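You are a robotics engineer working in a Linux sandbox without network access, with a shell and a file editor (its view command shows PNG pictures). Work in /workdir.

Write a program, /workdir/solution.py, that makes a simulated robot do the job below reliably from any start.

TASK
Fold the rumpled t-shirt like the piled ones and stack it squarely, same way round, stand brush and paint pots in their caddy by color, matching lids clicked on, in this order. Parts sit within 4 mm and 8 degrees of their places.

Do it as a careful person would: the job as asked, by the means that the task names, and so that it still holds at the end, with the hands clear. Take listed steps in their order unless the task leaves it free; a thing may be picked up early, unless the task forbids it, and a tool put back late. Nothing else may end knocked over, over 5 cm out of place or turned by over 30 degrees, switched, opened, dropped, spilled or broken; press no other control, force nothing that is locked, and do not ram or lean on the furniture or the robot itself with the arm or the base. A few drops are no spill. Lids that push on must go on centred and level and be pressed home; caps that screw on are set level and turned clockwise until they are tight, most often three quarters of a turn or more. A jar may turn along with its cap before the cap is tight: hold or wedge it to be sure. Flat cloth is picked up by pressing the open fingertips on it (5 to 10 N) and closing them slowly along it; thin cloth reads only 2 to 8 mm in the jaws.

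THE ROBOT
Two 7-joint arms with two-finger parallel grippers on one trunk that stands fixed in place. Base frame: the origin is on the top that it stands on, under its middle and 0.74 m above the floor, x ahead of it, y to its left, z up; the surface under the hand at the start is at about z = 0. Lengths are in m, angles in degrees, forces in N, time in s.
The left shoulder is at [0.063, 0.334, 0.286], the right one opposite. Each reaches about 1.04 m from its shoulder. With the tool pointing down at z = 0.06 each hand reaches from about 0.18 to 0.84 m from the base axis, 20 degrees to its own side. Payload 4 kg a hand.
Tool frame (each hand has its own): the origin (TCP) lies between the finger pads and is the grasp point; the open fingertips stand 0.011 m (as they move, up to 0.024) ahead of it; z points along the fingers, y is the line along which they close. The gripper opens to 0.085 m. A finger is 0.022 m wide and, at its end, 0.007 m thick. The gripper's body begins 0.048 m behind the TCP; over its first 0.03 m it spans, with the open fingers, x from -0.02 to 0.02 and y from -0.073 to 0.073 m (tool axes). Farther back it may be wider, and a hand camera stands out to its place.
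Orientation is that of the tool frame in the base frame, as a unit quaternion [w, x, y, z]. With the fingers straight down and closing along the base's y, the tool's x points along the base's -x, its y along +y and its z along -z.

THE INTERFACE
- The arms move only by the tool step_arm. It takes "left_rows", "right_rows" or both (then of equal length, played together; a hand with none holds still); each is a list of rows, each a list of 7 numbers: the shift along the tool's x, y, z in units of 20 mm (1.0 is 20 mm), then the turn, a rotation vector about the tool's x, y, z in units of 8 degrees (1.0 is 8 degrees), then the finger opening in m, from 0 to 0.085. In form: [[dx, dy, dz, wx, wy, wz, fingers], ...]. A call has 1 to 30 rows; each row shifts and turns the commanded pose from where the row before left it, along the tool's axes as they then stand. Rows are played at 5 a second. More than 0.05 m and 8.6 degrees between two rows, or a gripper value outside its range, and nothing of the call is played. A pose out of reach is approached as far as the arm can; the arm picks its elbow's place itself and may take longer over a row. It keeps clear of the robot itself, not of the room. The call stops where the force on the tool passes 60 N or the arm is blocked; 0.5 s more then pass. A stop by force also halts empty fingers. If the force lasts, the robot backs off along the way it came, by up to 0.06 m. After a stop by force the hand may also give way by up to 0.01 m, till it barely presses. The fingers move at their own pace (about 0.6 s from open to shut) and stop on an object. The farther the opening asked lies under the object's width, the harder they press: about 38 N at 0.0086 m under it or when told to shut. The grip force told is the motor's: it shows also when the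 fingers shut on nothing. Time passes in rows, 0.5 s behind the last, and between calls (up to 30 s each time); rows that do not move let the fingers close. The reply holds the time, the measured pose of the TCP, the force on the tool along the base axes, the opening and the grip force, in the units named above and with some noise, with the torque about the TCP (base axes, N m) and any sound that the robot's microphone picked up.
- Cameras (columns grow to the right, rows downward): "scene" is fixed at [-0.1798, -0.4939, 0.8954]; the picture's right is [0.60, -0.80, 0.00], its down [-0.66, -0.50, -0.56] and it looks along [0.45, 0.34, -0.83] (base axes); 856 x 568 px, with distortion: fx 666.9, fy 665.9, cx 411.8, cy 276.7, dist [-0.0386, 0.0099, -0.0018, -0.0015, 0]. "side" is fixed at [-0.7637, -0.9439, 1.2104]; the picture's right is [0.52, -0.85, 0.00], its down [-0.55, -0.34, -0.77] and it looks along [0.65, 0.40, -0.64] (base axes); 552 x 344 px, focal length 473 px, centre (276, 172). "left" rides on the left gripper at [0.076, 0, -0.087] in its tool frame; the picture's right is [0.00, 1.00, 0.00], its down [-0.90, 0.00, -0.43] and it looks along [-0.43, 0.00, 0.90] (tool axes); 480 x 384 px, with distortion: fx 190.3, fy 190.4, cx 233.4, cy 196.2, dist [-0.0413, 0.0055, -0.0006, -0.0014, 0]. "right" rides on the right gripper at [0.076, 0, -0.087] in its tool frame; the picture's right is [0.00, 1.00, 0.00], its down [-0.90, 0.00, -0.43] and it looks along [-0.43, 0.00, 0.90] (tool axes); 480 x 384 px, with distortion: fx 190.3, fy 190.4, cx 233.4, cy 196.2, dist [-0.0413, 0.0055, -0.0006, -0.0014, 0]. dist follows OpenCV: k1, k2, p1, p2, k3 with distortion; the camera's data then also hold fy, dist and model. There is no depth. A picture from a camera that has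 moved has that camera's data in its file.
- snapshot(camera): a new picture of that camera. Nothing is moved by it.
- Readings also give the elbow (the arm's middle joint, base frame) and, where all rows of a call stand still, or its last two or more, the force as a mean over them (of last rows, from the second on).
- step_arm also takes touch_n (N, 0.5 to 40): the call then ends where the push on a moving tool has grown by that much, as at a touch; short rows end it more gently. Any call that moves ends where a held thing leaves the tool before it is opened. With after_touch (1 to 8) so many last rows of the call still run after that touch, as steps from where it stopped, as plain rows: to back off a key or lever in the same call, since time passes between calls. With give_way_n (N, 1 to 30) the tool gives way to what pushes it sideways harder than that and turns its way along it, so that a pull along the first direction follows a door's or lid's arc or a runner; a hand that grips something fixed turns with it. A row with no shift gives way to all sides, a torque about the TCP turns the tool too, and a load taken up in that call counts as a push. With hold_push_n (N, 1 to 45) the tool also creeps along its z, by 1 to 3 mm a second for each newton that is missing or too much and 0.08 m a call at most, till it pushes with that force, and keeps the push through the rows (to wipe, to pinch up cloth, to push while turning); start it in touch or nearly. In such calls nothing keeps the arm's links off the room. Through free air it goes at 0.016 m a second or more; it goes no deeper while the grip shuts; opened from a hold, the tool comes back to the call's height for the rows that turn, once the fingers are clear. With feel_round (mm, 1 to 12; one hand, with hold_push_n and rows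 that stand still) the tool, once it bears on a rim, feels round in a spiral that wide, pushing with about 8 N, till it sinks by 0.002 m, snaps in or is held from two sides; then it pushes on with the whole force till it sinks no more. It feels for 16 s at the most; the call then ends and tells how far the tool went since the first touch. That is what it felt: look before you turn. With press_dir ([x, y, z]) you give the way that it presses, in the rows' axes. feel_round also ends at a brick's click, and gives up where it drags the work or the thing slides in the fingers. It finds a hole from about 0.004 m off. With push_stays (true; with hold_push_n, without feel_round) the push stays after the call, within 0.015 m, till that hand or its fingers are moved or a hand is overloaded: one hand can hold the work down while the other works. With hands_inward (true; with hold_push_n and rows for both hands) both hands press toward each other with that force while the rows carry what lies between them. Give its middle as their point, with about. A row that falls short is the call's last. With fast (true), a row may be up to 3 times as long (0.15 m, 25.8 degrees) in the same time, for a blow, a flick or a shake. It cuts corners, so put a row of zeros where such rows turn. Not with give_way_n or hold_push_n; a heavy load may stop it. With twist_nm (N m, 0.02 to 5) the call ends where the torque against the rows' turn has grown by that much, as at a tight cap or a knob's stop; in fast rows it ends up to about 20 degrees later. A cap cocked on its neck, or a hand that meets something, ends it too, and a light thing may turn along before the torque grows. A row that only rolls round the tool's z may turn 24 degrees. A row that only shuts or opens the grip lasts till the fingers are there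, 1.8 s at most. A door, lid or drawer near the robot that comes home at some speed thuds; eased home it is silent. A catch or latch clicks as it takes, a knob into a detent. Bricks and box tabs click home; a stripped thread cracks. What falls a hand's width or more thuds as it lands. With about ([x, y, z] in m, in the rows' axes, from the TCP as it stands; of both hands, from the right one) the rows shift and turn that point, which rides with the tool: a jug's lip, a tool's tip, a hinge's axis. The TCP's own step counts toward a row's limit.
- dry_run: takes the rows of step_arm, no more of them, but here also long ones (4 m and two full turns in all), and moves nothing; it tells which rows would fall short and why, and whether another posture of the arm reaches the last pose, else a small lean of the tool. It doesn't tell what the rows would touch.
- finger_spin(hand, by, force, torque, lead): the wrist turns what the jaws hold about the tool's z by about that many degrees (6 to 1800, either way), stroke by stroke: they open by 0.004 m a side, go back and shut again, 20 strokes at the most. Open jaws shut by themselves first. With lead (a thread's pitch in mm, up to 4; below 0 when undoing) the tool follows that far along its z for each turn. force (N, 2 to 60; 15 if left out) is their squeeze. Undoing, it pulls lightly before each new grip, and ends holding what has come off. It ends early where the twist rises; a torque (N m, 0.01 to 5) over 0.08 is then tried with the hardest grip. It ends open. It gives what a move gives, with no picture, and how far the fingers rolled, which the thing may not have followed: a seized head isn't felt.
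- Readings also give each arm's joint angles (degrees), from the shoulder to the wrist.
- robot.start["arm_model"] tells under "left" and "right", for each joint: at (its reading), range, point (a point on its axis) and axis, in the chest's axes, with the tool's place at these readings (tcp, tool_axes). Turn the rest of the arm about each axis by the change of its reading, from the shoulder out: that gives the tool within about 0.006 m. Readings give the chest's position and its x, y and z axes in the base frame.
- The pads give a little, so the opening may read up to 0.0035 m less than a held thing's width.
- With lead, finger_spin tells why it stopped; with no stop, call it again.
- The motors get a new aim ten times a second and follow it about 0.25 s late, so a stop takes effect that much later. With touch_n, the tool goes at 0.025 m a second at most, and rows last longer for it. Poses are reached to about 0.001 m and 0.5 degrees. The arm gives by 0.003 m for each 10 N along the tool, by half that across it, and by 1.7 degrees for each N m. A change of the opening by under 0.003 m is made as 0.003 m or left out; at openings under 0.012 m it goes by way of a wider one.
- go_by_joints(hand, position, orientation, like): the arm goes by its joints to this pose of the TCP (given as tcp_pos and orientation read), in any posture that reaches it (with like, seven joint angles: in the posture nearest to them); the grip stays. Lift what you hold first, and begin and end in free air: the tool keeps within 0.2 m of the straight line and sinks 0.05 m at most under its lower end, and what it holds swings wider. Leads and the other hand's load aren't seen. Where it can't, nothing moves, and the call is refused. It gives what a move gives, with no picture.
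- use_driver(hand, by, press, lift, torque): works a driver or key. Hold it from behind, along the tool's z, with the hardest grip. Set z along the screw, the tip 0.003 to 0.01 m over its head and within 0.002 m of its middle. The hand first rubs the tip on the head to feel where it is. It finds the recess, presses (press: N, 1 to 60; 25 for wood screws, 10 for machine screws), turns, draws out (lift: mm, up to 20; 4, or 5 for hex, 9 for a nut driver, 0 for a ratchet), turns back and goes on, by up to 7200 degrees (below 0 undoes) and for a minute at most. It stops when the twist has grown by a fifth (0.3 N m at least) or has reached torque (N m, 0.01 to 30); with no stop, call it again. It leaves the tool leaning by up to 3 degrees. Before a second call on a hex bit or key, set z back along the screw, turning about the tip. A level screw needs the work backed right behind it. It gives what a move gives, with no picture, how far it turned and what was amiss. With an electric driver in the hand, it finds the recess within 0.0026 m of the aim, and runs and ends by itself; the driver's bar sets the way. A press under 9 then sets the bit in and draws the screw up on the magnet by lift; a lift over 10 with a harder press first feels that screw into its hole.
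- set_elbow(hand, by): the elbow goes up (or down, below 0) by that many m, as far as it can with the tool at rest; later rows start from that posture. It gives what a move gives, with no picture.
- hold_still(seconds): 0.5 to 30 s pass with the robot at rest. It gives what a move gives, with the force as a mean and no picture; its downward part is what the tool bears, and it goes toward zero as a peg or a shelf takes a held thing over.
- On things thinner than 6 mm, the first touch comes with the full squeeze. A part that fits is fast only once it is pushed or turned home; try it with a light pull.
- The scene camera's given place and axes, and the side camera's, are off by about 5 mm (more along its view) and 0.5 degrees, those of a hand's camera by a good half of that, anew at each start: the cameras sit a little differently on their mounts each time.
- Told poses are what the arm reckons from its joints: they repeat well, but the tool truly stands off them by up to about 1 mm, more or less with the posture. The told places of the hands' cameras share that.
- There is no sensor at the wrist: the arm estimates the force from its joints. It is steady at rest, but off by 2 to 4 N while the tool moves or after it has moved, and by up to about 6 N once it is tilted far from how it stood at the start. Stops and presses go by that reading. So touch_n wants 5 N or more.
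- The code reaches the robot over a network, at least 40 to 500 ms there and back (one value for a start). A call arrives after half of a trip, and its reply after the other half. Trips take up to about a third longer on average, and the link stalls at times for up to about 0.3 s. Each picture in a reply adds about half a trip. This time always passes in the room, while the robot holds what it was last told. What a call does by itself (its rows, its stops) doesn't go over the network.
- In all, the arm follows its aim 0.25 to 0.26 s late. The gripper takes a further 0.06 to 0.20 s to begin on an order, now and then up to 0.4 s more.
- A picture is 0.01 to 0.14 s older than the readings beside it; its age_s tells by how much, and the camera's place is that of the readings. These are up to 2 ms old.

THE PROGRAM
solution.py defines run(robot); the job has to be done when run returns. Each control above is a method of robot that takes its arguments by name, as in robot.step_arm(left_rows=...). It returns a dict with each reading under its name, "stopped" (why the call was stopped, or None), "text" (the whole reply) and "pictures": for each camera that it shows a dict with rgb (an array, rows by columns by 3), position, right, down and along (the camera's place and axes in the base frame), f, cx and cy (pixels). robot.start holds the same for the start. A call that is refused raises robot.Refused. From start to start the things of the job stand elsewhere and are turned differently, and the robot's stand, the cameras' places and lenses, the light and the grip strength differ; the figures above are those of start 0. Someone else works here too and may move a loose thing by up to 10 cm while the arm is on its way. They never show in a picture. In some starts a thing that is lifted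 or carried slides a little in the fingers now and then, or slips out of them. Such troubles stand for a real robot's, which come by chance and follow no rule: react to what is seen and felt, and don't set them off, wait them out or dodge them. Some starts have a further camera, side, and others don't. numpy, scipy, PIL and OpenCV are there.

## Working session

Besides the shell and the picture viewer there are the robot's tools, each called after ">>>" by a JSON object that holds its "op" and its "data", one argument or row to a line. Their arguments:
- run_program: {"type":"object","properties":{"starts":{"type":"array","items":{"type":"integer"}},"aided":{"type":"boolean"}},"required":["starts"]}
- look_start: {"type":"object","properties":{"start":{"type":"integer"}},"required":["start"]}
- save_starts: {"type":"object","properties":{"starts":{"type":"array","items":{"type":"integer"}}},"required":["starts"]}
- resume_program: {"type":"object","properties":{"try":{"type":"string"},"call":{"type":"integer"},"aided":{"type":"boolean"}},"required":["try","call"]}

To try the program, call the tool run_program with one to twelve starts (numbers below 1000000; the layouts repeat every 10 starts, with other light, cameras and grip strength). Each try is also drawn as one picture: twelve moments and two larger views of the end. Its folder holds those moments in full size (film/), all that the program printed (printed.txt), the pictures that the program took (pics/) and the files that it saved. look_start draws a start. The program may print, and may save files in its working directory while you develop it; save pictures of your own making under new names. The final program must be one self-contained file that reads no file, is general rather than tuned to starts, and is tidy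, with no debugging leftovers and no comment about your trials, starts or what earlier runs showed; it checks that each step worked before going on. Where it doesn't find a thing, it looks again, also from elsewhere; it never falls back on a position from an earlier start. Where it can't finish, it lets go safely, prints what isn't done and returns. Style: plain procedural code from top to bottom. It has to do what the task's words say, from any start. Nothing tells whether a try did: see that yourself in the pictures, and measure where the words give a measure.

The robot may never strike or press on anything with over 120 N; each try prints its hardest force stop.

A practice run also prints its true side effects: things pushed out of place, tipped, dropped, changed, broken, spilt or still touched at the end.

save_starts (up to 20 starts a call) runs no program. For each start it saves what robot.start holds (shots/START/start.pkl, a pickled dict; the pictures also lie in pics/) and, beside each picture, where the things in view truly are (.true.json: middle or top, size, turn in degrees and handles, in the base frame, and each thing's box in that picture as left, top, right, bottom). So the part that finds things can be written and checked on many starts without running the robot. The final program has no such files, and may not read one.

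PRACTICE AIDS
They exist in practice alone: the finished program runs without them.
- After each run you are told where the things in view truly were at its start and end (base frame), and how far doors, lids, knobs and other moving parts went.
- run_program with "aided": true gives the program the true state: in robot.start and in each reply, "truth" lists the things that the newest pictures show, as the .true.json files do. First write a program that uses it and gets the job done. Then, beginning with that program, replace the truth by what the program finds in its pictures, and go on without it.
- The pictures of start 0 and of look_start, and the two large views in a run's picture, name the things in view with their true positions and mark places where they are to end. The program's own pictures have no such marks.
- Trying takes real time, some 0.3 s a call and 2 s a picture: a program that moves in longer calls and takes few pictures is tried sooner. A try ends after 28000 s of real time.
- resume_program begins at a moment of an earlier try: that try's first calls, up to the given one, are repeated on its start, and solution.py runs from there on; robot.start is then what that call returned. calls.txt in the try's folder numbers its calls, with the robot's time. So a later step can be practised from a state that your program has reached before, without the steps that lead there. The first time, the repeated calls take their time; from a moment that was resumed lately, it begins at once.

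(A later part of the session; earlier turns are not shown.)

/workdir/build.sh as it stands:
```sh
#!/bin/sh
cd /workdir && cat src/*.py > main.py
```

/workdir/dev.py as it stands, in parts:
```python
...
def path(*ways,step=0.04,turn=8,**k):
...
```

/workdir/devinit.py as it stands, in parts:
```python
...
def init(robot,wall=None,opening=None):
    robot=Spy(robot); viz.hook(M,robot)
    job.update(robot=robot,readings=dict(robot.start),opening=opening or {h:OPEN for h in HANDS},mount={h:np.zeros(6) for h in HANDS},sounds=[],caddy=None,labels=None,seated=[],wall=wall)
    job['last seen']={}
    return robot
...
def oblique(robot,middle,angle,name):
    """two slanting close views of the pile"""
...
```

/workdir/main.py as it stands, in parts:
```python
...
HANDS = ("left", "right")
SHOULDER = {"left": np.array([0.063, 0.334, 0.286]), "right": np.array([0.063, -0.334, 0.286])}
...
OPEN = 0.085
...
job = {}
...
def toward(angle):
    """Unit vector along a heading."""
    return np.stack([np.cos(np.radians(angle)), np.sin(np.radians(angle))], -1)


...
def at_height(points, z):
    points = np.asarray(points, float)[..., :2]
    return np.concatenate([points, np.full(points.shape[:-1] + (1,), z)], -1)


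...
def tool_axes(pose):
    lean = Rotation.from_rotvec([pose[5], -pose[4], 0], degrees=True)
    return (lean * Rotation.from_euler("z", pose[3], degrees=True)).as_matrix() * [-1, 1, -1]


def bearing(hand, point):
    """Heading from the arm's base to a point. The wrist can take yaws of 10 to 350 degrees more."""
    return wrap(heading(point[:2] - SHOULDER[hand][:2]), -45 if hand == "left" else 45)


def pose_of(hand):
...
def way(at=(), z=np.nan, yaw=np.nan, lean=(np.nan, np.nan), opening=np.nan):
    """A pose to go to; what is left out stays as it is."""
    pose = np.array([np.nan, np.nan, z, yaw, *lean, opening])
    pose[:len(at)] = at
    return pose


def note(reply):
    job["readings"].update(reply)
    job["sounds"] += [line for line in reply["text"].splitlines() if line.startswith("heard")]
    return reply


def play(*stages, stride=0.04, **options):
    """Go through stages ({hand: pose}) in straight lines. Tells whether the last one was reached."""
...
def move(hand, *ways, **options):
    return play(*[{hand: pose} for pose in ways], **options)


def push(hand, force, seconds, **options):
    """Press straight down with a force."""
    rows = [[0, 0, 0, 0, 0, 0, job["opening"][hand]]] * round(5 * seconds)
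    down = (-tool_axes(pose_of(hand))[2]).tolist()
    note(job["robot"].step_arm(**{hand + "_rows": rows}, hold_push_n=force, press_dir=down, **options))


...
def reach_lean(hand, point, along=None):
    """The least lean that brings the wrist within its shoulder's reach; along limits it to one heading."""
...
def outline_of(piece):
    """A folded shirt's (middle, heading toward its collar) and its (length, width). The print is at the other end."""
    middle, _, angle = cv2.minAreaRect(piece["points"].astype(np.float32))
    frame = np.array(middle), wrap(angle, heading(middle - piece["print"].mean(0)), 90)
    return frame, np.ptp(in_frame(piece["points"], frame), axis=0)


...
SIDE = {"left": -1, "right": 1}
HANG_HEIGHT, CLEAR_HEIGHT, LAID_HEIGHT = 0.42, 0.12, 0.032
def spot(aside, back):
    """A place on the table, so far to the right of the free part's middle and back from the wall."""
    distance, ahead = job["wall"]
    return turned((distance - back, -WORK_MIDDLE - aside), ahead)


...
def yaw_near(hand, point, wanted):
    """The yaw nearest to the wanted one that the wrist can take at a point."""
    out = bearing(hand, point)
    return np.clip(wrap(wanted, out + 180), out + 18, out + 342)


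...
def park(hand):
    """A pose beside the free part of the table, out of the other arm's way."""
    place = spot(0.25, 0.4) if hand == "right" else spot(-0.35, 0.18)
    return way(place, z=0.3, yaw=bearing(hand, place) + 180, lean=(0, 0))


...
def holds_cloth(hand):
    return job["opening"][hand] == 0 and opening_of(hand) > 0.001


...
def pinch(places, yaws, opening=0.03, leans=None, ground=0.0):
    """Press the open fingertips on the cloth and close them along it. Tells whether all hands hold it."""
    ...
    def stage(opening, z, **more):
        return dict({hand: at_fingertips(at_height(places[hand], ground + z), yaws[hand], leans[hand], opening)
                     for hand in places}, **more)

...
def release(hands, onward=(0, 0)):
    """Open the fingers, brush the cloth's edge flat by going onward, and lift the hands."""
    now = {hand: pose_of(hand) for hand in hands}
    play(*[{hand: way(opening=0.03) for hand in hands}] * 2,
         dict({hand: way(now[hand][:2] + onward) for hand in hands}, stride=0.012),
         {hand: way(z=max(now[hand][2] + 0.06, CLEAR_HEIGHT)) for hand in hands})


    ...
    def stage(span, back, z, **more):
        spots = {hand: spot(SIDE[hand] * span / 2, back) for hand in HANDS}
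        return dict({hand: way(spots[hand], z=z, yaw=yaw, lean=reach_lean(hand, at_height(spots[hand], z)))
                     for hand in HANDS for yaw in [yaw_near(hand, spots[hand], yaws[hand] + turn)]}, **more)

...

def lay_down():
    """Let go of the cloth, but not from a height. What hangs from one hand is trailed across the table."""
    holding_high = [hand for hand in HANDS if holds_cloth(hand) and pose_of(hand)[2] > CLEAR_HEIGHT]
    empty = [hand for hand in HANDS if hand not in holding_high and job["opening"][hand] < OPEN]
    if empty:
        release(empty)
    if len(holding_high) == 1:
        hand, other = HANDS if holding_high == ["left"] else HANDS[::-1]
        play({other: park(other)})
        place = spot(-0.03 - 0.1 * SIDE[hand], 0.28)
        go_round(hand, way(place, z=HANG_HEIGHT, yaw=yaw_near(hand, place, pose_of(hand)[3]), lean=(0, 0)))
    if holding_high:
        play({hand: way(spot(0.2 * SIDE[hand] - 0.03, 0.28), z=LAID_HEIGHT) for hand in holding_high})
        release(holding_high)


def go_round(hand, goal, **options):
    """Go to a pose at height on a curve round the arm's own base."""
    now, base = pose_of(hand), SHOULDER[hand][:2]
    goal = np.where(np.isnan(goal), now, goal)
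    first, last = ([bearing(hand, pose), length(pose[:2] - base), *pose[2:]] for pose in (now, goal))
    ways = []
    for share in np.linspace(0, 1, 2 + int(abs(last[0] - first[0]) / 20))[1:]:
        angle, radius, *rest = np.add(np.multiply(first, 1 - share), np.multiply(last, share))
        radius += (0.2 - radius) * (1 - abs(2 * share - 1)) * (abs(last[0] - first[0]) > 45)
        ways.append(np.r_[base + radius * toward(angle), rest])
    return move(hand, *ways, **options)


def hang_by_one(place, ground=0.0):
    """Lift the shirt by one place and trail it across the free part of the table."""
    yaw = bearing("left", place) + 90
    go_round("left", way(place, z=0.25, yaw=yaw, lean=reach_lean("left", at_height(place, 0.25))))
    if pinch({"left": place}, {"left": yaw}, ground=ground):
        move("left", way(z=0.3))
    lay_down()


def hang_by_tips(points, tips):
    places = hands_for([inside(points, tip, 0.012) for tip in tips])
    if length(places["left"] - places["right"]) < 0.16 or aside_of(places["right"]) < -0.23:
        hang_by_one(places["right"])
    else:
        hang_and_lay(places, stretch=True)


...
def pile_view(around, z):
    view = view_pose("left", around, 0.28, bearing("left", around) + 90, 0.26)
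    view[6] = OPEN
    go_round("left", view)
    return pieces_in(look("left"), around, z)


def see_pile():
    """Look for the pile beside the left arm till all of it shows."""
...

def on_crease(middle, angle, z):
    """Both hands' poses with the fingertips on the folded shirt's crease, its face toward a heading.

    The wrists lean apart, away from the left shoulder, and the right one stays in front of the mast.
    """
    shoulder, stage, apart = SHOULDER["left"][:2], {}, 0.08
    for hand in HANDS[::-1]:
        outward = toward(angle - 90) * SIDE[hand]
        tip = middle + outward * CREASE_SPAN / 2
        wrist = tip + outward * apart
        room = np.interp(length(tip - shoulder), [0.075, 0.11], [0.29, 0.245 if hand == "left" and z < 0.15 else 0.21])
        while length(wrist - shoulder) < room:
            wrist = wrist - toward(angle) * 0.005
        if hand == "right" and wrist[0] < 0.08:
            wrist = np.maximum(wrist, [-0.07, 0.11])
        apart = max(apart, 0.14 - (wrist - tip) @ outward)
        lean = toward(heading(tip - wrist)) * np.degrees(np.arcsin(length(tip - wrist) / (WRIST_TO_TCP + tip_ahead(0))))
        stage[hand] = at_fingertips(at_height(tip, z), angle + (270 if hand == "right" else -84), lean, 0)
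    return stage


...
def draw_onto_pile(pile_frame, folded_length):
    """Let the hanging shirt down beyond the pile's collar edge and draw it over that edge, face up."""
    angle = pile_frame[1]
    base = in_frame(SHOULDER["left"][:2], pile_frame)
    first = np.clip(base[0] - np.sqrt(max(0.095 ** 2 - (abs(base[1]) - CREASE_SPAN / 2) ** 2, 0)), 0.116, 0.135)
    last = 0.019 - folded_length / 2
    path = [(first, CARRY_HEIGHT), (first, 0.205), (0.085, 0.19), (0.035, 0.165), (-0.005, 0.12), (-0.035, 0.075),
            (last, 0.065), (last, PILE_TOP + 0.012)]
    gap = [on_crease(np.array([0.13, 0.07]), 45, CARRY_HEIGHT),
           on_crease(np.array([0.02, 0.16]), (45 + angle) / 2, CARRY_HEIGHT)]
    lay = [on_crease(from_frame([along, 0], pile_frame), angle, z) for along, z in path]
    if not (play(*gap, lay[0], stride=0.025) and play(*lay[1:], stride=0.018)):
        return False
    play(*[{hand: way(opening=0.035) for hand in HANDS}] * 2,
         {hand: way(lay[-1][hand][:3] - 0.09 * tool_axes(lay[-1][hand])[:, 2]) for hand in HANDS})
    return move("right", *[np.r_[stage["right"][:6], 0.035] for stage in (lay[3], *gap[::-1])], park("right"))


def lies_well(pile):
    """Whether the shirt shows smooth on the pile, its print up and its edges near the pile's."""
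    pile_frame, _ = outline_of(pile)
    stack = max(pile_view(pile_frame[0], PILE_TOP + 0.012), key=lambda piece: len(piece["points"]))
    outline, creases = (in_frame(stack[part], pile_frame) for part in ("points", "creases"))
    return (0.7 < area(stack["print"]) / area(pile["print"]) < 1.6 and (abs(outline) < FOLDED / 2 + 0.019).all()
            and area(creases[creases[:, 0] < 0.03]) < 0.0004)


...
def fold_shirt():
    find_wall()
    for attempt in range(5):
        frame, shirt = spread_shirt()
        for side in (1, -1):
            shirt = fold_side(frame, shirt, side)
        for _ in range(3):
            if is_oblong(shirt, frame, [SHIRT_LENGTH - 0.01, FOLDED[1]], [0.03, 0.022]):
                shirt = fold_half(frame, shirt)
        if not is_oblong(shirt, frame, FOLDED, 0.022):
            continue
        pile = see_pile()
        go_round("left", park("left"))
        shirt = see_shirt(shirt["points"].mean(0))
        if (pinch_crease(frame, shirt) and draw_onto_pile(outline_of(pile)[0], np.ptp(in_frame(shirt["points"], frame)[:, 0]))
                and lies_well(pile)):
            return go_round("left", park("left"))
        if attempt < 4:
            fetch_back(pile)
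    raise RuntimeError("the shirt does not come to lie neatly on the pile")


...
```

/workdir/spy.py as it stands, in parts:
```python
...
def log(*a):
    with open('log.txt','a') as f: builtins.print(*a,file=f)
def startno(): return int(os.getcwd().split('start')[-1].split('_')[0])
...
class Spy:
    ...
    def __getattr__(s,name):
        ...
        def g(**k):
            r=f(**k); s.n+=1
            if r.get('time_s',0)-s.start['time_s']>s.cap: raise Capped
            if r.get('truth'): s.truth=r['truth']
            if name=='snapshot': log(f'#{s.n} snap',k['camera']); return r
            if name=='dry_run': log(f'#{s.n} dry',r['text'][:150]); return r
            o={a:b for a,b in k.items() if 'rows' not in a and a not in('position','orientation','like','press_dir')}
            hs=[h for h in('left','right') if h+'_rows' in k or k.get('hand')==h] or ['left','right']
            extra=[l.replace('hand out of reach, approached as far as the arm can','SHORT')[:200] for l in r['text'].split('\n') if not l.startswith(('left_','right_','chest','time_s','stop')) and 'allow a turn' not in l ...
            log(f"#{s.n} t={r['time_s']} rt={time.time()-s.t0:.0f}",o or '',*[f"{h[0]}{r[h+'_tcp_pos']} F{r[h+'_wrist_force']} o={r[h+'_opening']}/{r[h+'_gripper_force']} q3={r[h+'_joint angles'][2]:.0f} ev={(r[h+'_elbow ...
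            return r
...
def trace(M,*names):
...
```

```bash
cd /workdir; for s in 1 2 3 4 5 7 8; do echo == $s; grep "^PILE\|RESULT\|BACK\|SHORT: row.*(" runs/032_start$s/log.txt | cut -c1-330;  grep CLEAR runs/032_start$s/log.txt | awk '{printf "%s/%s/%s/%s ", substr($2,1,1),$4,$7,$11}'; echo; done; grep CLEAR runs/032_start1/log.txt | cut -c1-200;  grep CLEAR runs/032_start3/log.txt | cut -c1-200
```

```text
== 1
PILE (array([-0.1866,  0.0703]), np.float64(41.42366409301758)) [0.1821 0.1726] [([-0.186, 0.067, 0.03], None), ([-0.185, 0.074, 0.01], None)]
#7 t=13.6 rt=22  l[-0.0829, 0.0804, 0.2834] F[-1.5, -1.1, 0.2] o=0.0851/0.1 q3=-6 ev=0.28  ["left SHORT: row 5 (row 5: the arm would meet the robot's body; short by 0.012 m and 3.0 degrees)"]
#8 t=14.5 rt=24  l[-0.0831, 0.0803, 0.2831] F[-0.9, -1.2, -0.1] o=0.0851/0.0 q3=-6 ev=0.28 r[0.4193, -0.4638, 0.3339] F[0.1, 0.1, 0.3] o=0.0851/0.1 q3=60 ev=-0.09  ["left SHORT: row 1 (row 1: the arm would meet the robot's body; short by 0.021 m and 3.0 degrees)"]
#10 t=20.4 rt=32  l[-0.0831, 0.0802, 0.2831] F[-0.9, -1.3, -0.2] o=0.0851/0.1 q3=-6 ev=0.28  ["left SHORT: row 1 (row 1: the arm would meet the robot's body; short by 0.037 m and 5.0 degrees)"]
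#15 t=24.9 rt=40  l[-0.0831, 0.0802, 0.2831] F[-0.9, -1.2, -0.1] o=0.0/32.3 q3=-6 ev=0.28 r[0.4923, -0.3113, 0.2922] F[-1.1, 1.2, 0.5] o=0.0/29.2 q3=20 ev=-0.08  ["left SHORT: row 1 (row 1: the arm would meet the robot's body; short by 0.027 m and 2.0 degrees)"]
#16 t=25.9 rt=43  l[-0.0753, 0.076, 0.283] F[-0.5, -0.3, -0.4] o=0.0/32.2 q3=-5 ev=0.28 r[0.4833, -0.3052, 0.2914] F[-0.3, 0.0, -0.3] o=0.0/29.7 q3=18 ev=-0.08  ["left SHORT: row 1 (row 1: the arm would meet the robot's body; short by 0.015 m and 1.0 degrees)"]
#17 t=26.8 rt=45  l[-0.0754, 0.076, 0.283] F[-0.6, -0.3, -0.5] o=0.0/32.3 q3=-5 ev=0.28 r[0.4662, -0.2865, 0.2904] F[1.7, -0.2, 0.2] o=0.0/29.5 q3=16 ev=-0.09  ["left SHORT: row 1 (row 1: the arm would meet the robot's body; short by 0.009 m and 2.0 degrees)"]
RESULT False
#20 t=30.5 rt=53  l[-0.0836, 0.0793, 0.2829] F[-1.8, -0.3, -0.1] o=0.0851/0.0 q3=-7 ev=0.28  ["left SHORT: row 5 (row 5: the arm would meet the robot's body; short by 0.012 m and 3.0 degrees)"]
BACK False
p/0.020/0.347/0.283 F/0.016/0.340/0.283 p/0.019/0.346/0.281 
== 2
PILE (array([-0.0973,  0.2135]), np.float64(24.775135040283203)) [0.1854 0.1758] [([-0.094, 0.21, 0.03], None), ([-0.094, 0.214, 0.01], None)]
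RESULT True
BACK True
p/0.221/0.036/0.283 T/0.107/0.037/0.322 T/0.097/0.037/0.366 T/0.136/0.046/0.342 T/0.129/0.033/0.325 T/0.118/0.035/0.411 T/0.077/0.032/0.399 T/0.049/0.027/0.334 T/0.029/0.024/0.304 T/0.032/0.027/0.269 T/0.032/0.027/0.267 T/0.032/0.027/0.267 T/0.032/0.027/0.267 T/0.047/0.064/0.332 T/0.079/0.077/0.332 T/0.096/0.133/0.332 T/0.161/0.224/0.332 T/0.275/0.572/0.332 p/0.278/0.462/0.212 
== 3
PILE (array([-0.1664,  0.0742]), np.float64(41.4964714050293)) [0.1802 0.1713] [([-0.159, 0.073, 0.03], None), ([-0.158, 0.08, 0.01], None)]
#7 t=13.0 rt=22  l[-0.0766, 0.0861, 0.2825] F[-1.4, -0.7, 0.6] o=0.0851/0.0 q3=-11 ev=0.29  ["left SHORT: row 5 (row 5: the arm would meet the robot's body; short by 0.016 m and 5.0 degrees)"]
#8 t=13.8 rt=24  l[-0.0765, 0.0862, 0.2823] F[-1.4, -0.7, 0.6] o=0.0851/0.0 q3=-11 ev=0.29 r[0.4174, -0.529, 0.3046] F[-0.4, -1.4, 3.0] o=0.0851/0.0 q3=31 ev=-0.12  ["left SHORT: row 1 (row 1: the arm would meet the robot's body; short by 0.021 m and 3.0 degrees)"]
#10 t=19.5 rt=32  l[-0.0765, 0.0862, 0.2823] F[-1.3, -0.6, 0.6] o=0.0851/0.0 q3=-11 ev=0.29  ["left SHORT: row 1 (row 1: the arm would meet the robot's body; short by 0.04 m and 5.0 degrees)"]
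#12 t=20.9 rt=36  l[-0.0765, 0.0862, 0.2822] F[-1.4, -0.7, 0.6] o=0.0/19.4 q3=-11 ev=0.29 r[0.4964, -0.3088, 0.2917] F[-0.1, 0.4, 0.5] o=0.0/20.2 q3=-7 ev=-0.10  ["left SHORT: row 1 (row 1: the arm would meet the robot's body; short by 0.027 m and 2.0 degrees)"]
#13 t=21.8 rt=38  l[-0.0674, 0.0805, 0.282] F[-1.3, -0.6, 2.0] o=0.0/19.7 q3=-10 ev=0.29 r[0.487, -0.3031, 0.2904] F[-0.6, 1.0, -0.1] o=0.0/20.3 q3=-8 ev=-0.11  ["left SHORT: row 1 (row 1: the arm would meet the robot's body; short by 0.014 m and 1.0 degrees)"]
#27 t=43.5 rt=75  r[-0.1464, 0.0228, 0.1502] F[-1.6, -0.1, 1.2] o=0.0347/0.1 q3=-46 ev=0.07  ['right SHORT: row 1 (row 1: the arm would meet the other arm; short by 0.024 m and 6.0 degrees)']
RESULT False
#30 t=46.4 rt=81  l[-0.1624, 0.091, 0.2816] F[-22.9, 9.6, -2.0] o=0.0836/0.0 q3=-51 ev=0.25  ['left SHORT: row 2 (row 2: the arm would meet the other arm; short by 0.02 m and 5.0 degrees)']
BACK False
p/0.026/0.354/0.290 T/0.109/0.035/0.349 T/0.108/0.038/0.360 T/0.067/0.024/0.342 T/0.063/0.025/0.305 T/0.033/0.023/0.199 T/0.021/0.020/0.118 T/0.026/0.020/0.051 T/0.032/0.023/0.008 T/0.033/0.027/-0.015 T/0.034/0.029/-0.018 T/0.033/0.029/-0.018 T/0.034/0.029/-0.018 T/0.035/0.016/0.010 F/0.035/0.015/0.010 p/0.016/0.027/0.246 
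== 4
PILE (array([-0.0648,  0.1912]), np.float64(38.23382568359375)) [0.1842 0.1748] [([-0.064, 0.188, 0.03], None), ([-0.063, 0.194, 0.01], None)]
RESULT True
BACK True
p/0.256/0.036/0.276 T/0.109/0.036/0.332 T/0.105/0.037/0.364 T/0.156/0.040/0.296 T/0.148/0.029/0.272 T/0.135/0.037/0.376 T/0.098/0.033/0.370 T/0.071/0.028/0.301 T/0.057/0.025/0.267 T/0.043/0.023/0.235 T/0.045/0.022/0.231 T/0.044/0.022/0.231 T/0.044/0.022/0.231 T/0.047/0.060/0.301 T/0.099/0.068/0.300 T/0.106/0.131/0.300 T/0.159/0.224/0.300 T/0.237/0.545/0.300 p/0.278/0.498/0.214 
== 5
PILE (array([-0.0963,  0.1943]), np.float64(20.55604553222656)) [0.184  0.1738] [([-0.093, 0.192, 0.03], None), ([-0.092, 0.195, 0.01], None)]
RESULT True
BACK True
p/0.278/0.037/0.315 T/0.107/0.035/0.313 T/0.093/0.038/0.361 T/0.128/0.048/0.349 T/0.123/0.047/0.324 T/0.099/0.031/0.396 T/0.071/0.026/0.399 T/0.042/0.025/0.353 T/0.027/0.024/0.318 T/0.033/0.024/0.281 T/0.031/0.025/0.275 T/0.031/0.025/0.275 T/0.031/0.025/0.275 T/0.048/0.064/0.348 T/0.072/0.086/0.348 T/0.093/0.135/0.348 T/0.161/0.223/0.348 T/0.272/0.572/0.348 p/0.278/0.512/0.216 
== 7
PILE (array([-0.1236,  0.1345]), np.float64(54.1623420715332)) [0.1818 0.172 ] [([-0.121, 0.128, 0.03], None), ([-0.124, 0.138, 0.01], None)]
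RESULT True
BACK False
p/0.218/0.036/0.259 T/0.109/0.037/0.334 T/0.119/0.038/0.361 T/0.129/0.036/0.423 T/0.124/0.037/0.403 T/0.098/0.036/0.339 T/0.063/0.030/0.275 T/0.042/0.026/0.214 T/0.034/0.024/0.163 T/0.030/0.023/0.126 T/0.032/0.023/0.124 T/0.031/0.024/0.126 T/0.031/0.024/0.125 T/0.032/0.066/0.166 T/0.063/0.120/0.166 T/0.118/0.123/0.166 T/0.160/0.224/0.166 T/0.223/0.500/0.166 p/0.083/0.332/0.443 
== 8
PILE (array([-0.1031,  0.1827]), np.float64(57.99460983276367)) [0.1892 0.1768] [([-0.1, 0.181, 0.03], None), ([-0.104, 0.191, 0.01], None)]
RESULT True
BACK True
p/0.278/0.038/0.315 T/0.108/0.036/0.310 T/0.120/0.037/0.346 T/0.093/0.037/0.445 T/0.088/0.036/0.441 T/0.112/0.037/0.397 T/0.101/0.037/0.325 T/0.071/0.034/0.260 T/0.055/0.030/0.203 T/0.040/0.026/0.161 T/0.042/0.025/0.159 T/0.042/0.025/0.158 T/0.042/0.025/0.158 T/0.041/0.064/0.201 T/0.100/0.095/0.200 T/0.121/0.127/0.200 T/0.160/0.223/0.200 T/0.208/0.502/0.200 p/0.243/0.512/0.177 
CLEAR pinch mast 0.020 lhand arms 0.347 hand-up elbow v 0.283 qL [113.  -1.  -6. 112.  -0.  69.  74.] qR [16. 18. 20. 88. -7. 75. 14.]
CLEAR False mast 0.016 lhand arms 0.340 hand-up elbow v 0.283 qL [112.  -1.  -5. 112.  -0.  69.  76.] qR [17. 16. 16. 91. -6. 75. 24.]
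CLEAR park mast 0.019 lhand arms 0.346 hand-up elbow v 0.281 qL [113.  -0.  -7. 112.  -0.  69.  74.] qR [17. 16. 16. 91. -6. 75. 24.]
CLEAR pinch mast 0.026 lhand arms 0.354 hand-up elbow v 0.290 qL [107.  -2. -11. 113.  -1.  68.  76.] qR [-2. 19. -7. 86.  2. 76.  5.]
CLEAR True mast 0.109 lhand arms 0.035 hand-cam elbow v 0.349 qL [105. -11.  -2. 125.  17.  68. 105.] qR [ 23.  12. -45. 104.  -5.  62.  70.]
CLEAR True mast 0.108 rhand arms 0.038 hand-cam elbow v 0.360 qL [114. -12. -28. 124.   8.  78.  78.] qR [ 48.  19. -45.  97.   5.  59.  41.]
CLEAR True mast 0.067 rhand arms 0.024 hand-cam elbow v 0.342 qL [120.  -8. -40. 120.  11.  72.  59.] qR [ 66.  25. -43.  88.   9.  69.  24.]
CLEAR True mast 0.063 rhand arms 0.025 hand-cam elbow v 0.305 qL [120.  -3. -45. 127.  14.  64.  51.] qR [ 66.  28. -41.  93.  11.  62.  23.]
CLEAR True mast 0.033 rhand arms 0.023 hand-cam elbow v 0.199 qL [126.  12. -48. 122.  28.  67.  33.] qR [ 72.  30. -41.  94.  10.  64.  18.]
CLEAR True mast 0.021 rhand arms 0.020 hand-cam elbow v 0.118 qL [133.  23. -44. 116.  38.  70.  25.] qR [ 77.  33. -41.  95.  10.  64.  13.]
CLEAR True mast 0.026 rhand arms 0.020 hand-cam elbow v 0.051 qL [140.  33. -38. 113.  46.  70.  19.] qR [ 81.  38. -40.  98.   9.  60.  10.]
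CLEAR True mast 0.032 rhand arms 0.023 hand-cam elbow v 0.008 qL [141.  40. -34. 110.  51.  66.  16.] qR [ 81.  45. -41. 101.   8.  54.  12.]
CLEAR True mast 0.033 rfore arms 0.027 hand-cam elbow v -0.015 qL [140.  44. -33. 103.  52.  68.  20.] qR [ 80.  50. -44. 102.   4.  51.  13.]
CLEAR True mast 0.034 rhand arms 0.029 hand-cam elbow v -0.018 qL [141.  45. -33. 103.  53.  68.  19.] qR [ 79.  50. -44. 102.   4.  51.  14.]
CLEAR True mast 0.033 rhand arms 0.029 hand-cam elbow v -0.018 qL [141.  45. -33. 103.  53.  68.  19.] qR [ 79.  50. -44. 102.   4.  51.  14.]
CLEAR True mast 0.034 rhand arms 0.029 hand-cam elbow v -0.018 qL [141.  45. -33. 103.  53.  68.  19.] qR [ 79.  50. -44. 102.   4.  51.  14.]
CLEAR True mast 0.035 rhand arms 0.016 up-fore elbow v 0.010 qL [144.  40. -37.  96.  46.  78.  24.] qR [ 75.  46. -46.  94.   3.  65.  16.]
CLEAR False mast 0.035 rhand arms 0.015 up-fore elbow v 0.010 qL [144.  40. -37.  96.  46.  78.  24.] qR [ 75.  46. -46.  94.   3.  65.  16.]
CLEAR park mast 0.016 rhand arms 0.027 hand-hand elbow v 0.246 qL [ 86.   8. -51. 106.   6.  68.  73.] qR [ 68.  44. -48. 100.   0.  58.  19.]
```

```bash
cd /workdir; tail -12 runs/032_start7/log.txt | cut -c1-250; cat > evmax.py <<'E'
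import sys,re
for d in sys.argv[1:]:
    L=open(d+'/log.txt').read().split('\n'); w=None; out=[]
    for l in L:
        m=re.search(r'WALL_IN.*\((0\.\d+)',l)
        if m: w=float(m[1])
        m=re.match(r'#(\d+).*? l\[(.*?)\].*?q3=(-?\d+) ev=(-?[\d.]+)',l)
        if m: out.append((float(m[4]),m[1],m[2],m[3]))
    print(d,w,sorted(out)[::-1][:3])
E
python evmax.py runs/027_start4? runs/032_start?
```

```text
#28 t=55.7 rt=86  r[0.1762, 0.0227, 0.2759] F[0.2, 1.1, -1.4] o=0.0348/0.0 q3=-71 ev=-0.09  
CLEAR True mast 0.160 rcam arms 0.224 base-cam elbow v 0.166 qL [  20.  -43. -115.  102.  -18.   64.   79.] qR [  6.  20. -71. 105.   8.  62.  57.]
#29 t=60.1 rt=93  r[0.4584, -0.3629, 0.3018] F[0.6, 1.6, -0.8] o=0.0348/0.1 q3=-33 ev=-0.17  
CLEAR True mast 0.223 lhand arms 0.500 hand-base elbow v 0.166 qL [  20.  -43. -115.  102.  -18.   64.   79.] qR [-30.  16. -33.  91.   9.  75.  -9.]
RESULT True
#30 t=61.9 rt=96  l[-0.1377, 0.1475, 0.2794] F[0.1, 2.2, -0.1] o=0.0852/0.0 q3=-105 ev=0.30  
#31 snap left
MAP 2
TRUTH {'centre': [0.069, -0.169, 0.032], 'top_z': 0.115, 'lies_open': 0.22}
#32 t=66.1 rt=103  l[0.0802, 0.1336, 0.2919] F[0.2, 1.4, -1.0] o=0.0852/0.0 q3=-129 ev=0.44 STOP stopped in row 15 (left hand): the arm was blocked (upper arm on something outside) ['the left upper arm leant on something, up to 36 N']
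BACK False
CLEAR park mast 0.083 lcam arms 0.332 cam-up elbow v 0.443 qL [ -20.   26. -129.  120.   20.   78.    8.] qR [-30.  16. -33.  91.   9.  75.  -9.]
runs/027_start40 0.574 [(0.4, '44', '0.462, 0.002, 0.0283', '-27'), (0.39, '43', '0.4589, 0.0028, 0.0373', '-25'), (0.38, '35', '0.5114, 0.1527, 0.0286', '8')]
runs/027_start41 0.522 [(0.37, '35', '0.474, 0.1065, 0.0281', '1'), (0.37, '29', '0.4383, 0.131, 0.0284', '-2'), (0.37, '28', '0.4362, 0.1317, 0.0374', '-2')]
runs/027_start42 0.476 [(0.39, '34', '0.5284, -0.0134, 0.0334', '-18'), (0.39, '263', '0.5288, -0.011, 0.1183', '-22'), (0.39, '262', '0.5288, -0.0119, 0.0337', '-19')]
runs/027_start43 0.536 [(0.42, '68', '0.1194, 0.1395, 0.2798', '41'), (0.42, '179', '0.1184, 0.1408, 0.2806', '40'), (0.41, '255', '0.3652, 0.2381, 0.0326', '-8')]
runs/027_start44 0.526 [(0.42, '74', '-0.0435, 0.2205, 0.266', '-13'), (0.41, '36', '0.4892, 0.099, 0.033', '-14'), (0.41, '35', '0.4425, 0.1423, 0.0276', '-13')]
runs/027_start45 0.574 [(0.43, '170', '0.3918, 0.2651, 0.0336', '-7'), (0.43, '167', '0.3829, 0.2977, 0.0268', '-0'), (0.43, '159', '0.384, 0.2747, 0.0347', '-6')]
runs/027_start46 0.574 [(0.43, '73', '0.3936, 0.2959, 0.0285', '-0'), (0.43, '55', '0.5083, 0.1527, 0.0318', '-10'), (0.43, '54', '0.4961, 0.166, 0.028', '-9')]
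runs/027_start47 0.48 [(0.35, '17', '0.3194, 0.2021, 0.0323', '1'), (0.34, '27', '0.4115, 0.1057, 0.0329', '-2'), (0.33, '40', '0.4176, 0.0963, 0.0279', '4')]
runs/027_start48 0.576 [(0.44, '177', '0.475, 0.0084, 0.0278', '-35'), (0.44, '176', '0.4757, 0.0096, 0.0376', '-36'), (0.43, '370', '0.5263, 0.1136, 0.0346', '-14')]
runs/027_start49 0.478 [(0.4, '77', '0.1193, 0.1419, 0.2787', '34'), (0.39, '38', '0.5274, -0.0141, 0.1169', '-21'), (0.39, '37', '0.5279, -0.015, 0.0345', '-19')]
runs/032_start1 None [(0.3, '3', '-0.1434, 0.1645, 0.2791', '-19'), (0.28, '8', '-0.0831, 0.0803, 0.2831', '-6'), (0.28, '7', '-0.0829, 0.0804, 0.2834', '-6')]
runs/032_start2 None [(0.41, '19', '-0.0521, 0.3074, 0.2164', '-66'), (0.4, '20', '-0.0951, 0.2865, 0.1916', '-72'), (0.38, '5', '-0.1101, 0.2265, 0.2798', '-24')]
runs/032_start3 None [(0.36, '15', '-0.0279, 0.2062, 0.2761', '-28'), (0.35, '14', '0.0816, 0.1138, 0.2763', '-2'), (0.34, '16', '-0.1098, 0.2127, 0.2769', '-40')]
runs/032_start4 None [(0.38, '5', '-0.081, 0.2031, 0.2804', '-12'), (0.38, '16', '-0.0438, 0.2913, 0.215', '-69'), (0.37, '29', '-0.0794, 0.2048, 0.2803', '-38')]
runs/032_start5 None [(0.4, '17', '-0.0893, 0.2684, 0.1922', '-73'), (0.4, '16', '-0.0465, 0.2834, 0.2154', '-68'), (0.36, '5', '-0.1101, 0.2061, 0.2794', '-20')]
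runs/032_start7 None [(0.44, '32', '0.0802, 0.1336, 0.2919', '-129'), (0.42, '15', '-0.0982, 0.2826, 0.2762', '-56'), (0.4, '16', '-0.098, 0.2822, 0.2311', '-65')]
runs/032_start8 None [(0.44, '15', '-0.095, 0.3201, 0.2309', '-56'), (0.44, '14', '-0.0949, 0.32, 0.2773', '-51'), (0.4, '16', '-0.1135, 0.2907, 0.2162', '-63')]
```

```bash
cd /workdir; python - <<'E'
p='src/b2_shirt_do.py'; s=open(p).read()
a=s.index('def lay_down'); b=s.index('def hang_by_tips')
s=s[:a]+'''def lay_down():
    """Let go of the cloth, but not from a height. What hangs from one hand is trailed across the table."""
    holding_high = [hand for hand in HANDS if holds_cloth(hand) and pose_of(hand)[2] > CLEAR_HEIGHT]
    empty = [hand for hand in HANDS if hand not in holding_high and job["opening"][hand] < OPEN]
    if empty:
        release(empty)
    if len(holding_high) == 1:
        hand, other = HANDS if holding_high == ["left"] else HANDS[::-1]
        go_to(other, park(other))
        place = spot(-0.03 - 0.1 * SIDE[hand], 0.28)
        go_to(hand, way(place, z=HANG_HEIGHT, yaw=yaw_near(hand, place, pose_of(hand)[3]), lean=(0, 0)))
    if holding_high:
        play({hand: way(spot(0.2 * SIDE[hand] - 0.03, 0.28), z=LAID_HEIGHT) for hand in holding_high})
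        release(holding_high)


def go_to(hand, goal):
    """Go to a pose at height. To or from the pile, the way leads through the gap between the mast and the left arm.

    The left arm then goes by its joints: rows would swing its elbow toward the wall.
    """
    now = pose_of(hand)
    if hand == "right" and now[0] < 0.12:
        move(hand, way((0.14, 0.12), z=max(now[2], 0.25), lean=(0, 0)))
    if hand == "left" and min(now[0], goal[0]) < 0.02:
        angles = [bearing(hand, now), bearing(hand, goal)]
        for angle in angles if abs(angles[1] - angles[0]) > 30 else angles[1:]:
            pose = way(SHOULDER[hand][:2] + 0.22 * toward(angle), z=max(now[2], 0.28), yaw=angle + 90, lean=(0, 0))
            go_by_joints(hand, pose, [-angle, -10, 0, 122, 0, 68, 90])
    return move(hand, goal)


def hang_by_one(place, ground=0.0):
    """Lift the shirt by one place and trail it across the free part of the table."""
    yaw = bearing("left", place) + 90
    go_to("left", way(place, z=0.25, yaw=yaw, lean=reach_lean("left", at_height(place, 0.25))))
    if pinch({"left": place}, {"left": yaw}, ground=ground):
        move("left", way(z=0.35))
    lay_down()


'''+s[b:]
s=s.replace('''    go_round("left", view)
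''','''    go_to("left", view)
''')
s=s.replace('def on_crease(middle, angle, z):','def on_crease(middle, angle, z, left_room=0.21):')
s=s.replace('[0.29, 0.245 if hand == "left" and z < 0.15 else 0.21])','[0.29, left_room if hand == "left" else 0.21])')
s=s.replace('angle, z) for along, z in path]','angle, z, 0.28) for along, z in path]')
a=s.index('    play(*[{hand: way(opening=0.035) for hand in HANDS}] * 2,'); b=s.index('def lies_well')
s=s[:a]+'''    up = {hand: way(lay[-1][hand][:3] - 0.07 * tool_axes(lay[-1][hand])[:, 2]) for hand in HANDS}
    play(*[{hand: way(opening=0.035) for hand in HANDS}] * 2, up,
         {hand: np.r_[lay[2][hand][:6], 0.035] for hand in HANDS})
    return move("right", *[np.r_[stage["right"][:6], 0.035] for stage in gap[::-1]], park("right"))


'''+s[b:]
s=s.replace('''        go_round("left", park("left"))
''','''        go_to("left", park("left"))
''').replace('return go_round("left", park("left"))','return')
open(p,'w').write(s)
p='src/a_core.py'; s=open(p).read()
s=s.replace('''def push(hand''','''def go_by_joints(hand, pose, like):
    """Go to a pose in the posture that is most like the given joint angles, or else by rows."""
    orientation = np.roll(Rotation.from_matrix(tool_axes(pose)).as_quat(), 1)
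    try:
        note(job["robot"].go_by_joints(hand=hand, position=pose[:3].tolist(), orientation=orientation.tolist(),
                                       like=[float(angle) for angle in like]))
    except job["robot"].Refused:
        move(hand, pose)


def push(hand''')
open(p,'w').write(s)
p='spy.py'; s=open(p).read()
s=s.replace("            r=f(**k); s.n+=1\n","            try: r=f(**k)\n            except s.Refused as e: log('REFUSED',name,e); raise\n            s.n+=1\n")
open(p,'w').write(s)
E
./build.sh; grep -n go_round main.py
cat > shirt.py <<'E'
import sys; sys.path.insert(0,"/workdir")
from devinit import *
trace(M,'wall_in','hem_of','frame_of','outline_of','is_oblong','lies_well','fetch_back','pinch_crease','draw_onto_pile')
def run(robot):
    robot=init(robot); robot.cap=CAP
    H=M.hang_and_lay
    def h(places,stretch=False,airing=False):
        log('HANG',stretch,airing); return H(places,stretch,airing and AIR(startno()))
    M.hang_and_lay=h
    try: M.fold_shirt(); log('DONE'); oblique(robot,*outline_of(see_pile())[0],'o')
    except Capped: log('CAPPED')
    except RuntimeError as e: log('ERROR',e)
E
(cat shirt.py; echo 'CAP=230'; echo 'AIR=lambda n: n<55') > solution.py
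```

```text
(no output)
```

>>> {"op": "run_program", "data": {
  "starts": [50,51,52,54,56,57],
  "aided": true
}}

```text
start 50: the program ran to its end; ended at 233 s after 58 calls; force stops 0; side effects: tee is still touched; picture: runs/033_start50/film.png
truly, at the start (base frame, m): purple t-shirt middle [0.14, -0.099, 0.032], its own corners (two of the hem, then the upper outer ends) [[0.094, -0.18, 0.004], [0.162, -0.13, 0.001], [0.242, -0.096, 0.003], [0.052, -0.063, 0.009]], the middle of its top edge [0.165, -0.012, 0.01], 22% lying open; orange paint pot middle [0.364, -0.435, 0.028], turned -45.0 degrees; black paint pot middle [0.415, -0.486, 0.028], turned -45.0 degrees; green paint pot middle [0.313, -0.384, 0.028], turned -45.0 degrees; stencil brush middle [0.272, -0.527, 0.042], turned -45.0 degrees; orange pot lid middle [0.37, -0.537, 0.012], turned -45.0 degrees; black pot lid middle [0.262, -0.429, 0.012], turned -45.0 degrees; green pot lid middle [0.316, -0.483, 0.012], turned -45.0 degrees; paint caddy middle [0.428, -0.371, 0.018], turned -45.0 degrees; paint board middle [0.357, -0.442, 0.003], turned -45.0 degrees
truly, at the end (base frame, m): purple t-shirt middle [0.48, 0.002, 0.005], its own corners (two of the hem, then the upper outer ends) [[0.482, 0.204, 0.003], [0.663, 0.038, 0.001], [0.522, -0.168, 0.001], [0.319, 0.06, 0.007]], the middle of its top edge [0.361, -0.122, 0.002], 85% lying open; orange paint pot middle [0.364, -0.435, 0.028], turned -45.0 degrees; black paint pot middle [0.415, -0.486, 0.028], turned -45.0 degrees; green paint pot middle [0.313, -0.384, 0.028], turned -45.0 degrees; stencil brush middle [0.272, -0.527, 0.042], turned -45.0 degrees; orange pot lid middle [0.37, -0.537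, 0.012], turned -45.0 degrees; black pot lid middle [0.262, -0.429, 0.012], turned -45.0 degrees; green pot lid middle [0.316, -0.483, 0.012], turned -45.0 degrees; orange napkin middle [0.737, -0.148, 0.014], its own corners [[0.801, -0.157, 0.001], [0.782, -0.065, 0.004], [0.633, -0.167, 0.001], [0.773, -0.258, 0.001]], 34% lying open

start 51: the program ran to its end; ended at 232 s after 65 calls; force stops 0; side effects: tee is still touched; picture: runs/033_start51/film.png
truly, at the start (base frame, m): purple t-shirt middle [0.104, -0.134, 0.032], its own corners (two of the hem, then the upper outer ends) [[0.059, -0.216, 0.004], [0.127, -0.165, 0.001], [0.207, -0.132, 0.003], [0.017, -0.099, 0.009]], the middle of its top edge [0.129, -0.047, 0.01], 22% lying open; orange paint pot middle [0.329, -0.47, 0.028], turned -45.0 degrees; black paint pot middle [0.38, -0.521, 0.028], turned -45.0 degrees; green paint pot middle [0.278, -0.419, 0.028], turned -45.0 degrees; stencil brush middle [0.237, -0.562, 0.042], turned -45.0 degrees; orange pot lid middle [0.334, -0.572, 0.012], turned -45.0 degrees; black pot lid middle [0.227, -0.465, 0.012], turned -45.0 degrees; green pot lid middle [0.281, -0.518, 0.012], turned -45.0 degrees; paint caddy middle [0.392, -0.407, 0.018], turned -45.0 degrees; paint board middle [0.322, -0.477, 0.003], turned -45.0 degrees
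truly, at the end (base frame, m): purple t-shirt middle [0.403, -0.091, 0.257], its own corners (two of the hem, then the upper outer ends) [[0.298, 0.041, 0.396], [0.475, -0.14, 0.394], [0.499, -0.212, 0.165], [0.282, 0.024, 0.122]], the middle of its top edge [0.427, -0.114, 0.096], 18% lying open; orange paint pot middle [0.329, -0.47, 0.028], turned -45.0 degrees; black paint pot middle [0.38, -0.521, 0.028], turned -45.0 degrees; green paint pot middle [0.278, -0.419, 0.028], turned -45.0 degrees; stencil brush middle [0.237, -0.562, 0.042], turned -45.0 degrees; orange pot lid middle [0.334, -0.572, 0.012], turned -45.0 degrees; black pot lid middle [0.227, -0.465, 0.012], turned -45.0 degrees; green pot lid middle [0.281, -0.518, 0.012], turned -45.0 degrees

start 52: the program ran to its end; ended at 232 s after 74 calls; force stops 0; side effects: none; picture: runs/033_start52/film.png
truly, at the start (base frame, m): purple t-shirt middle [0.069, -0.169, 0.032], its own corners (two of the hem, then the upper outer ends) [[0.023, -0.251, 0.004], [0.091, -0.201, 0.001], [0.172, -0.167, 0.003], [-0.018, -0.134, 0.009]], the middle of its top edge [0.094, -0.082, 0.01], 22% lying open; orange paint pot middle [0.293, -0.506, 0.028], turned -45.0 degrees; black paint pot middle [0.344, -0.556, 0.028], turned -45.0 degrees; green paint pot middle [0.243, -0.455, 0.028], turned -45.0 degrees; stencil brush middle [0.202, -0.598, 0.042], turned -45.0 degrees; orange pot lid middle [0.299, -0.607, 0.012], turned -45.0 degrees; black pot lid middle [0.192, -0.5, 0.012], turned -45.0 degrees; green pot lid middle [0.245, -0.554, 0.012], turned -45.0 degrees
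truly, at the end (base frame, m): purple t-shirt middle [0.4, -0.068, 0.006], its own corners (two of the hem, then the upper outer ends) [[0.409, 0.134, 0.009], [0.584, -0.042, 0.002], [0.456, -0.239, 0.001], [0.259, -0.015, 0.005]], the middle of its top edge [0.274, -0.187, 0.002], 83% lying open; orange paint pot middle [0.293, -0.506, 0.028], turned -45.0 degrees; black paint pot middle [0.344, -0.556, 0.028], turned -45.0 degrees; green paint pot middle [0.243, -0.455, 0.028], turned -45.0 degrees; stencil brush middle [0.202, -0.598, 0.042], turned -45.0 degrees; orange pot lid middle [0.299, -0.607, 0.012], turned -45.0 degrees; black pot lid middle [0.192, -0.5, 0.012], turned -45.0 degrees; green pot lid middle [0.245, -0.554, 0.012], turned -45.0 degrees; orange napkin middle [0.666, -0.219, 0.014], its own corners [[0.731, -0.228, 0.001], [0.711, -0.136, 0.004], [0.562, -0.238, 0.001], [0.702, -0.329, 0.001]], 34% lying open

start 54: the program ran to its end; ended at 232 s after 57 calls; force stops 0; side effects: tee is still touched; picture: runs/033_start54/film.png
truly, at the start (base frame, m): purple t-shirt middle [0.14, -0.169, 0.032], its own corners (two of the hem, then the upper outer ends) [[0.094, -0.251, 0.004], [0.162, -0.201, 0.001], [0.242, -0.167, 0.003], [0.052, -0.134, 0.009]], the middle of its top edge [0.165, -0.082, 0.01], 22% lying open; orange paint pot middle [0.364, -0.506, 0.028], turned -45.0 degrees; black paint pot middle [0.415, -0.556, 0.028], turned -45.0 degrees; green paint pot middle [0.313, -0.455, 0.028], turned -45.0 degrees; stencil brush middle [0.272, -0.598, 0.042], turned -45.0 degrees; orange pot lid middle [0.37, -0.607, 0.012], turned -45.0 degrees; black pot lid middle [0.262, -0.5, 0.012], turned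 -45.0 degrees; green pot lid middle [0.316, -0.554, 0.012], turned -45.0 degrees; paint board middle [0.357, -0.513, 0.003], turned -45.0 degrees
truly, at the end (base frame, m): purple t-shirt middle [0.446, -0.023, 0.005], its own corners (two of the hem, then the upper outer ends) [[0.436, 0.172, 0.009], [0.611, -0.01, 0.008], [0.537, -0.243, 0.01], [0.289, 0.029, 0.001]], the middle of its top edge [0.326, -0.141, 0.002], 82% lying open; orange paint pot middle [0.364, -0.506, 0.028], turned -45.0 degrees; black paint pot middle [0.415, -0.556, 0.028], turned -45.0 degrees; green paint pot middle [0.313, -0.455, 0.028], turned -45.0 degrees; stencil brush middle [0.272, -0.598, 0.042], turned -45.0 degrees; orange pot lid middle [0.37, -0.607, 0.012], turned -45.0 degrees; black pot lid middle [0.262, -0.5, 0.012], turned -45.0 degrees; green pot lid middle [0.316, -0.554, 0.012], turned -45.0 degrees; orange napkin middle [0.737, -0.219, 0.014], its own corners [[0.801, -0.228, 0.001], [0.782, -0.136, 0.004], [0.633, -0.237, 0.001], [0.773, -0.329, 0.001]], 34% lying open

start 56: the program ran to its end; ended at 230 s after 76 calls; force stops 0; side effects: none; picture: runs/033_start56/film.png
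truly, at the start (base frame, m): purple t-shirt middle [0.175, -0.134, 0.032], its own corners (two of the hem, then the upper outer ends) [[0.129, -0.216, 0.004], [0.197, -0.165, 0.001], [0.278, -0.132, 0.003], [0.088, -0.099, 0.009]], the middle of its top edge [0.2, -0.047, 0.01], 22% lying open; orange paint pot middle [0.4, -0.47, 0.028], turned -45.0 degrees; black paint pot middle [0.45, -0.521, 0.028], turned -45.0 degrees; green paint pot middle [0.349, -0.419, 0.028], turned -45.0 degrees; stencil brush middle [0.308, -0.562, 0.042], turned -45.0 degrees; orange pot lid middle [0.405, -0.572, 0.012], turned -45.0 degrees; black pot lid middle [0.298, -0.465, 0.012], turned -45.0 degrees; green pot lid middle [0.351, -0.518, 0.012], turned -45.0 degrees; paint board middle [0.392, -0.477, 0.003], turned -45.0 degrees; paint caddy middle [0.463, -0.407, 0.018], turned -45.0 degrees; orange napkin middle [0.772, -0.183, 0.014], its own corners [[0.837, -0.192, 0.001], [0.817, -0.101, 0.004], [0.669, -0.202, 0.001], [0.808, -0.294, 0.001]], 34% lying open
truly, at the end (base frame, m): purple t-shirt middle [0.418, -0.073, 0.014], its own corners (two of the hem, then the upper outer ends) [[0.288, -0.068, 0.02], [0.394, -0.157, 0.011], [0.427, -0.111, 0.016], [0.385, -0.057, 0.015]], the middle of its top edge [0.357, -0.154, 0.002], 27% lying open; orange paint pot middle [0.4, -0.47, 0.028], turned -45.0 degrees; black paint pot middle [0.45, -0.521, 0.028], turned -45.0 degrees; green paint pot middle [0.349, -0.419, 0.028], turned -45.0 degrees; stencil brush middle [0.308, -0.562, 0.042], turned -45.0 degrees; orange pot lid middle [0.405, -0.572, 0.012], turned -45.0 degrees; black pot lid middle [0.298, -0.465, 0.012], turned -45.0 degrees; green pot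 lid middle [0.351, -0.518, 0.012], turned -45.0 degrees; paint caddy middle [0.463, -0.407, 0.018], turned -45.0 degrees; paint board middle [0.392, -0.477, 0.003], turned -45.0 degrees; orange napkin middle [0.772, -0.183, 0.014], its own corners [[0.837, -0.192, 0.001], [0.817, -0.101, 0.004], [0.669, -0.202, 0.001], [0.808, -0.294, 0.001]], 34% lying open

start 57: the program ran to its end; ended at 232 s after 86 calls; force stops 0; side effects: tee is still touched; picture: runs/033_start57/film.png
truly, at the start (base frame, m): purple t-shirt middle [0.069, -0.169, 0.032], its own corners (two of the hem, then the upper outer ends) [[0.023, -0.251, 0.004], [0.091, -0.201, 0.001], [0.172, -0.167, 0.003], [-0.018, -0.134, 0.009]], the middle of its top edge [0.094, -0.082, 0.01], 22% lying open; orange paint pot middle [0.293, -0.506, 0.028], turned -45.0 degrees; black paint pot middle [0.344, -0.556, 0.028], turned -45.0 degrees; green paint pot middle [0.243, -0.455, 0.028], turned -45.0 degrees; stencil brush middle [0.202, -0.598, 0.042], turned -45.0 degrees; orange pot lid middle [0.299, -0.607, 0.012], turned -45.0 degrees; black pot lid middle [0.192, -0.5, 0.012], turned -45.0 degrees; green pot lid middle [0.245, -0.554, 0.012], turned -45.0 degrees; paint board middle [0.286, -0.513, 0.003], turned -45.0 degrees; orange napkin middle [0.666, -0.219, 0.014], its own corners [[0.731, -0.228, 0.001], [0.711, -0.136, 0.004], [0.562, -0.237, 0.001], [0.702, -0.329, 0.001]], 34% lying open
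truly, at the end (base frame, m): purple t-shirt middle [0.356, -0.114, 0.251], its own corners (two of the hem, then the upper outer ends) [[0.265, -0.01, 0.392], [0.446, -0.193, 0.393], [0.469, -0.221, 0.131], [0.274, -0.003, 0.157]], the middle of its top edge [0.345, -0.118, 0.083], 17% lying open; orange paint pot middle [0.293, -0.506, 0.028], turned -45.0 degrees; black paint pot middle [0.344, -0.556, 0.028], turned -45.0 degrees; green paint pot middle [0.243, -0.455, 0.028], turned -45.0 degrees; stencil brush middle [0.202, -0.598, 0.042], turned -45.0 degrees; orange pot lid middle [0.299, -0.607, 0.012], turned -45.0 degrees; black pot lid middle [0.192, -0.5, 0.012], turned -45.0 degrees; green pot lid middle [0.245, -0.554, 0.012], turned -45.0 degrees
```

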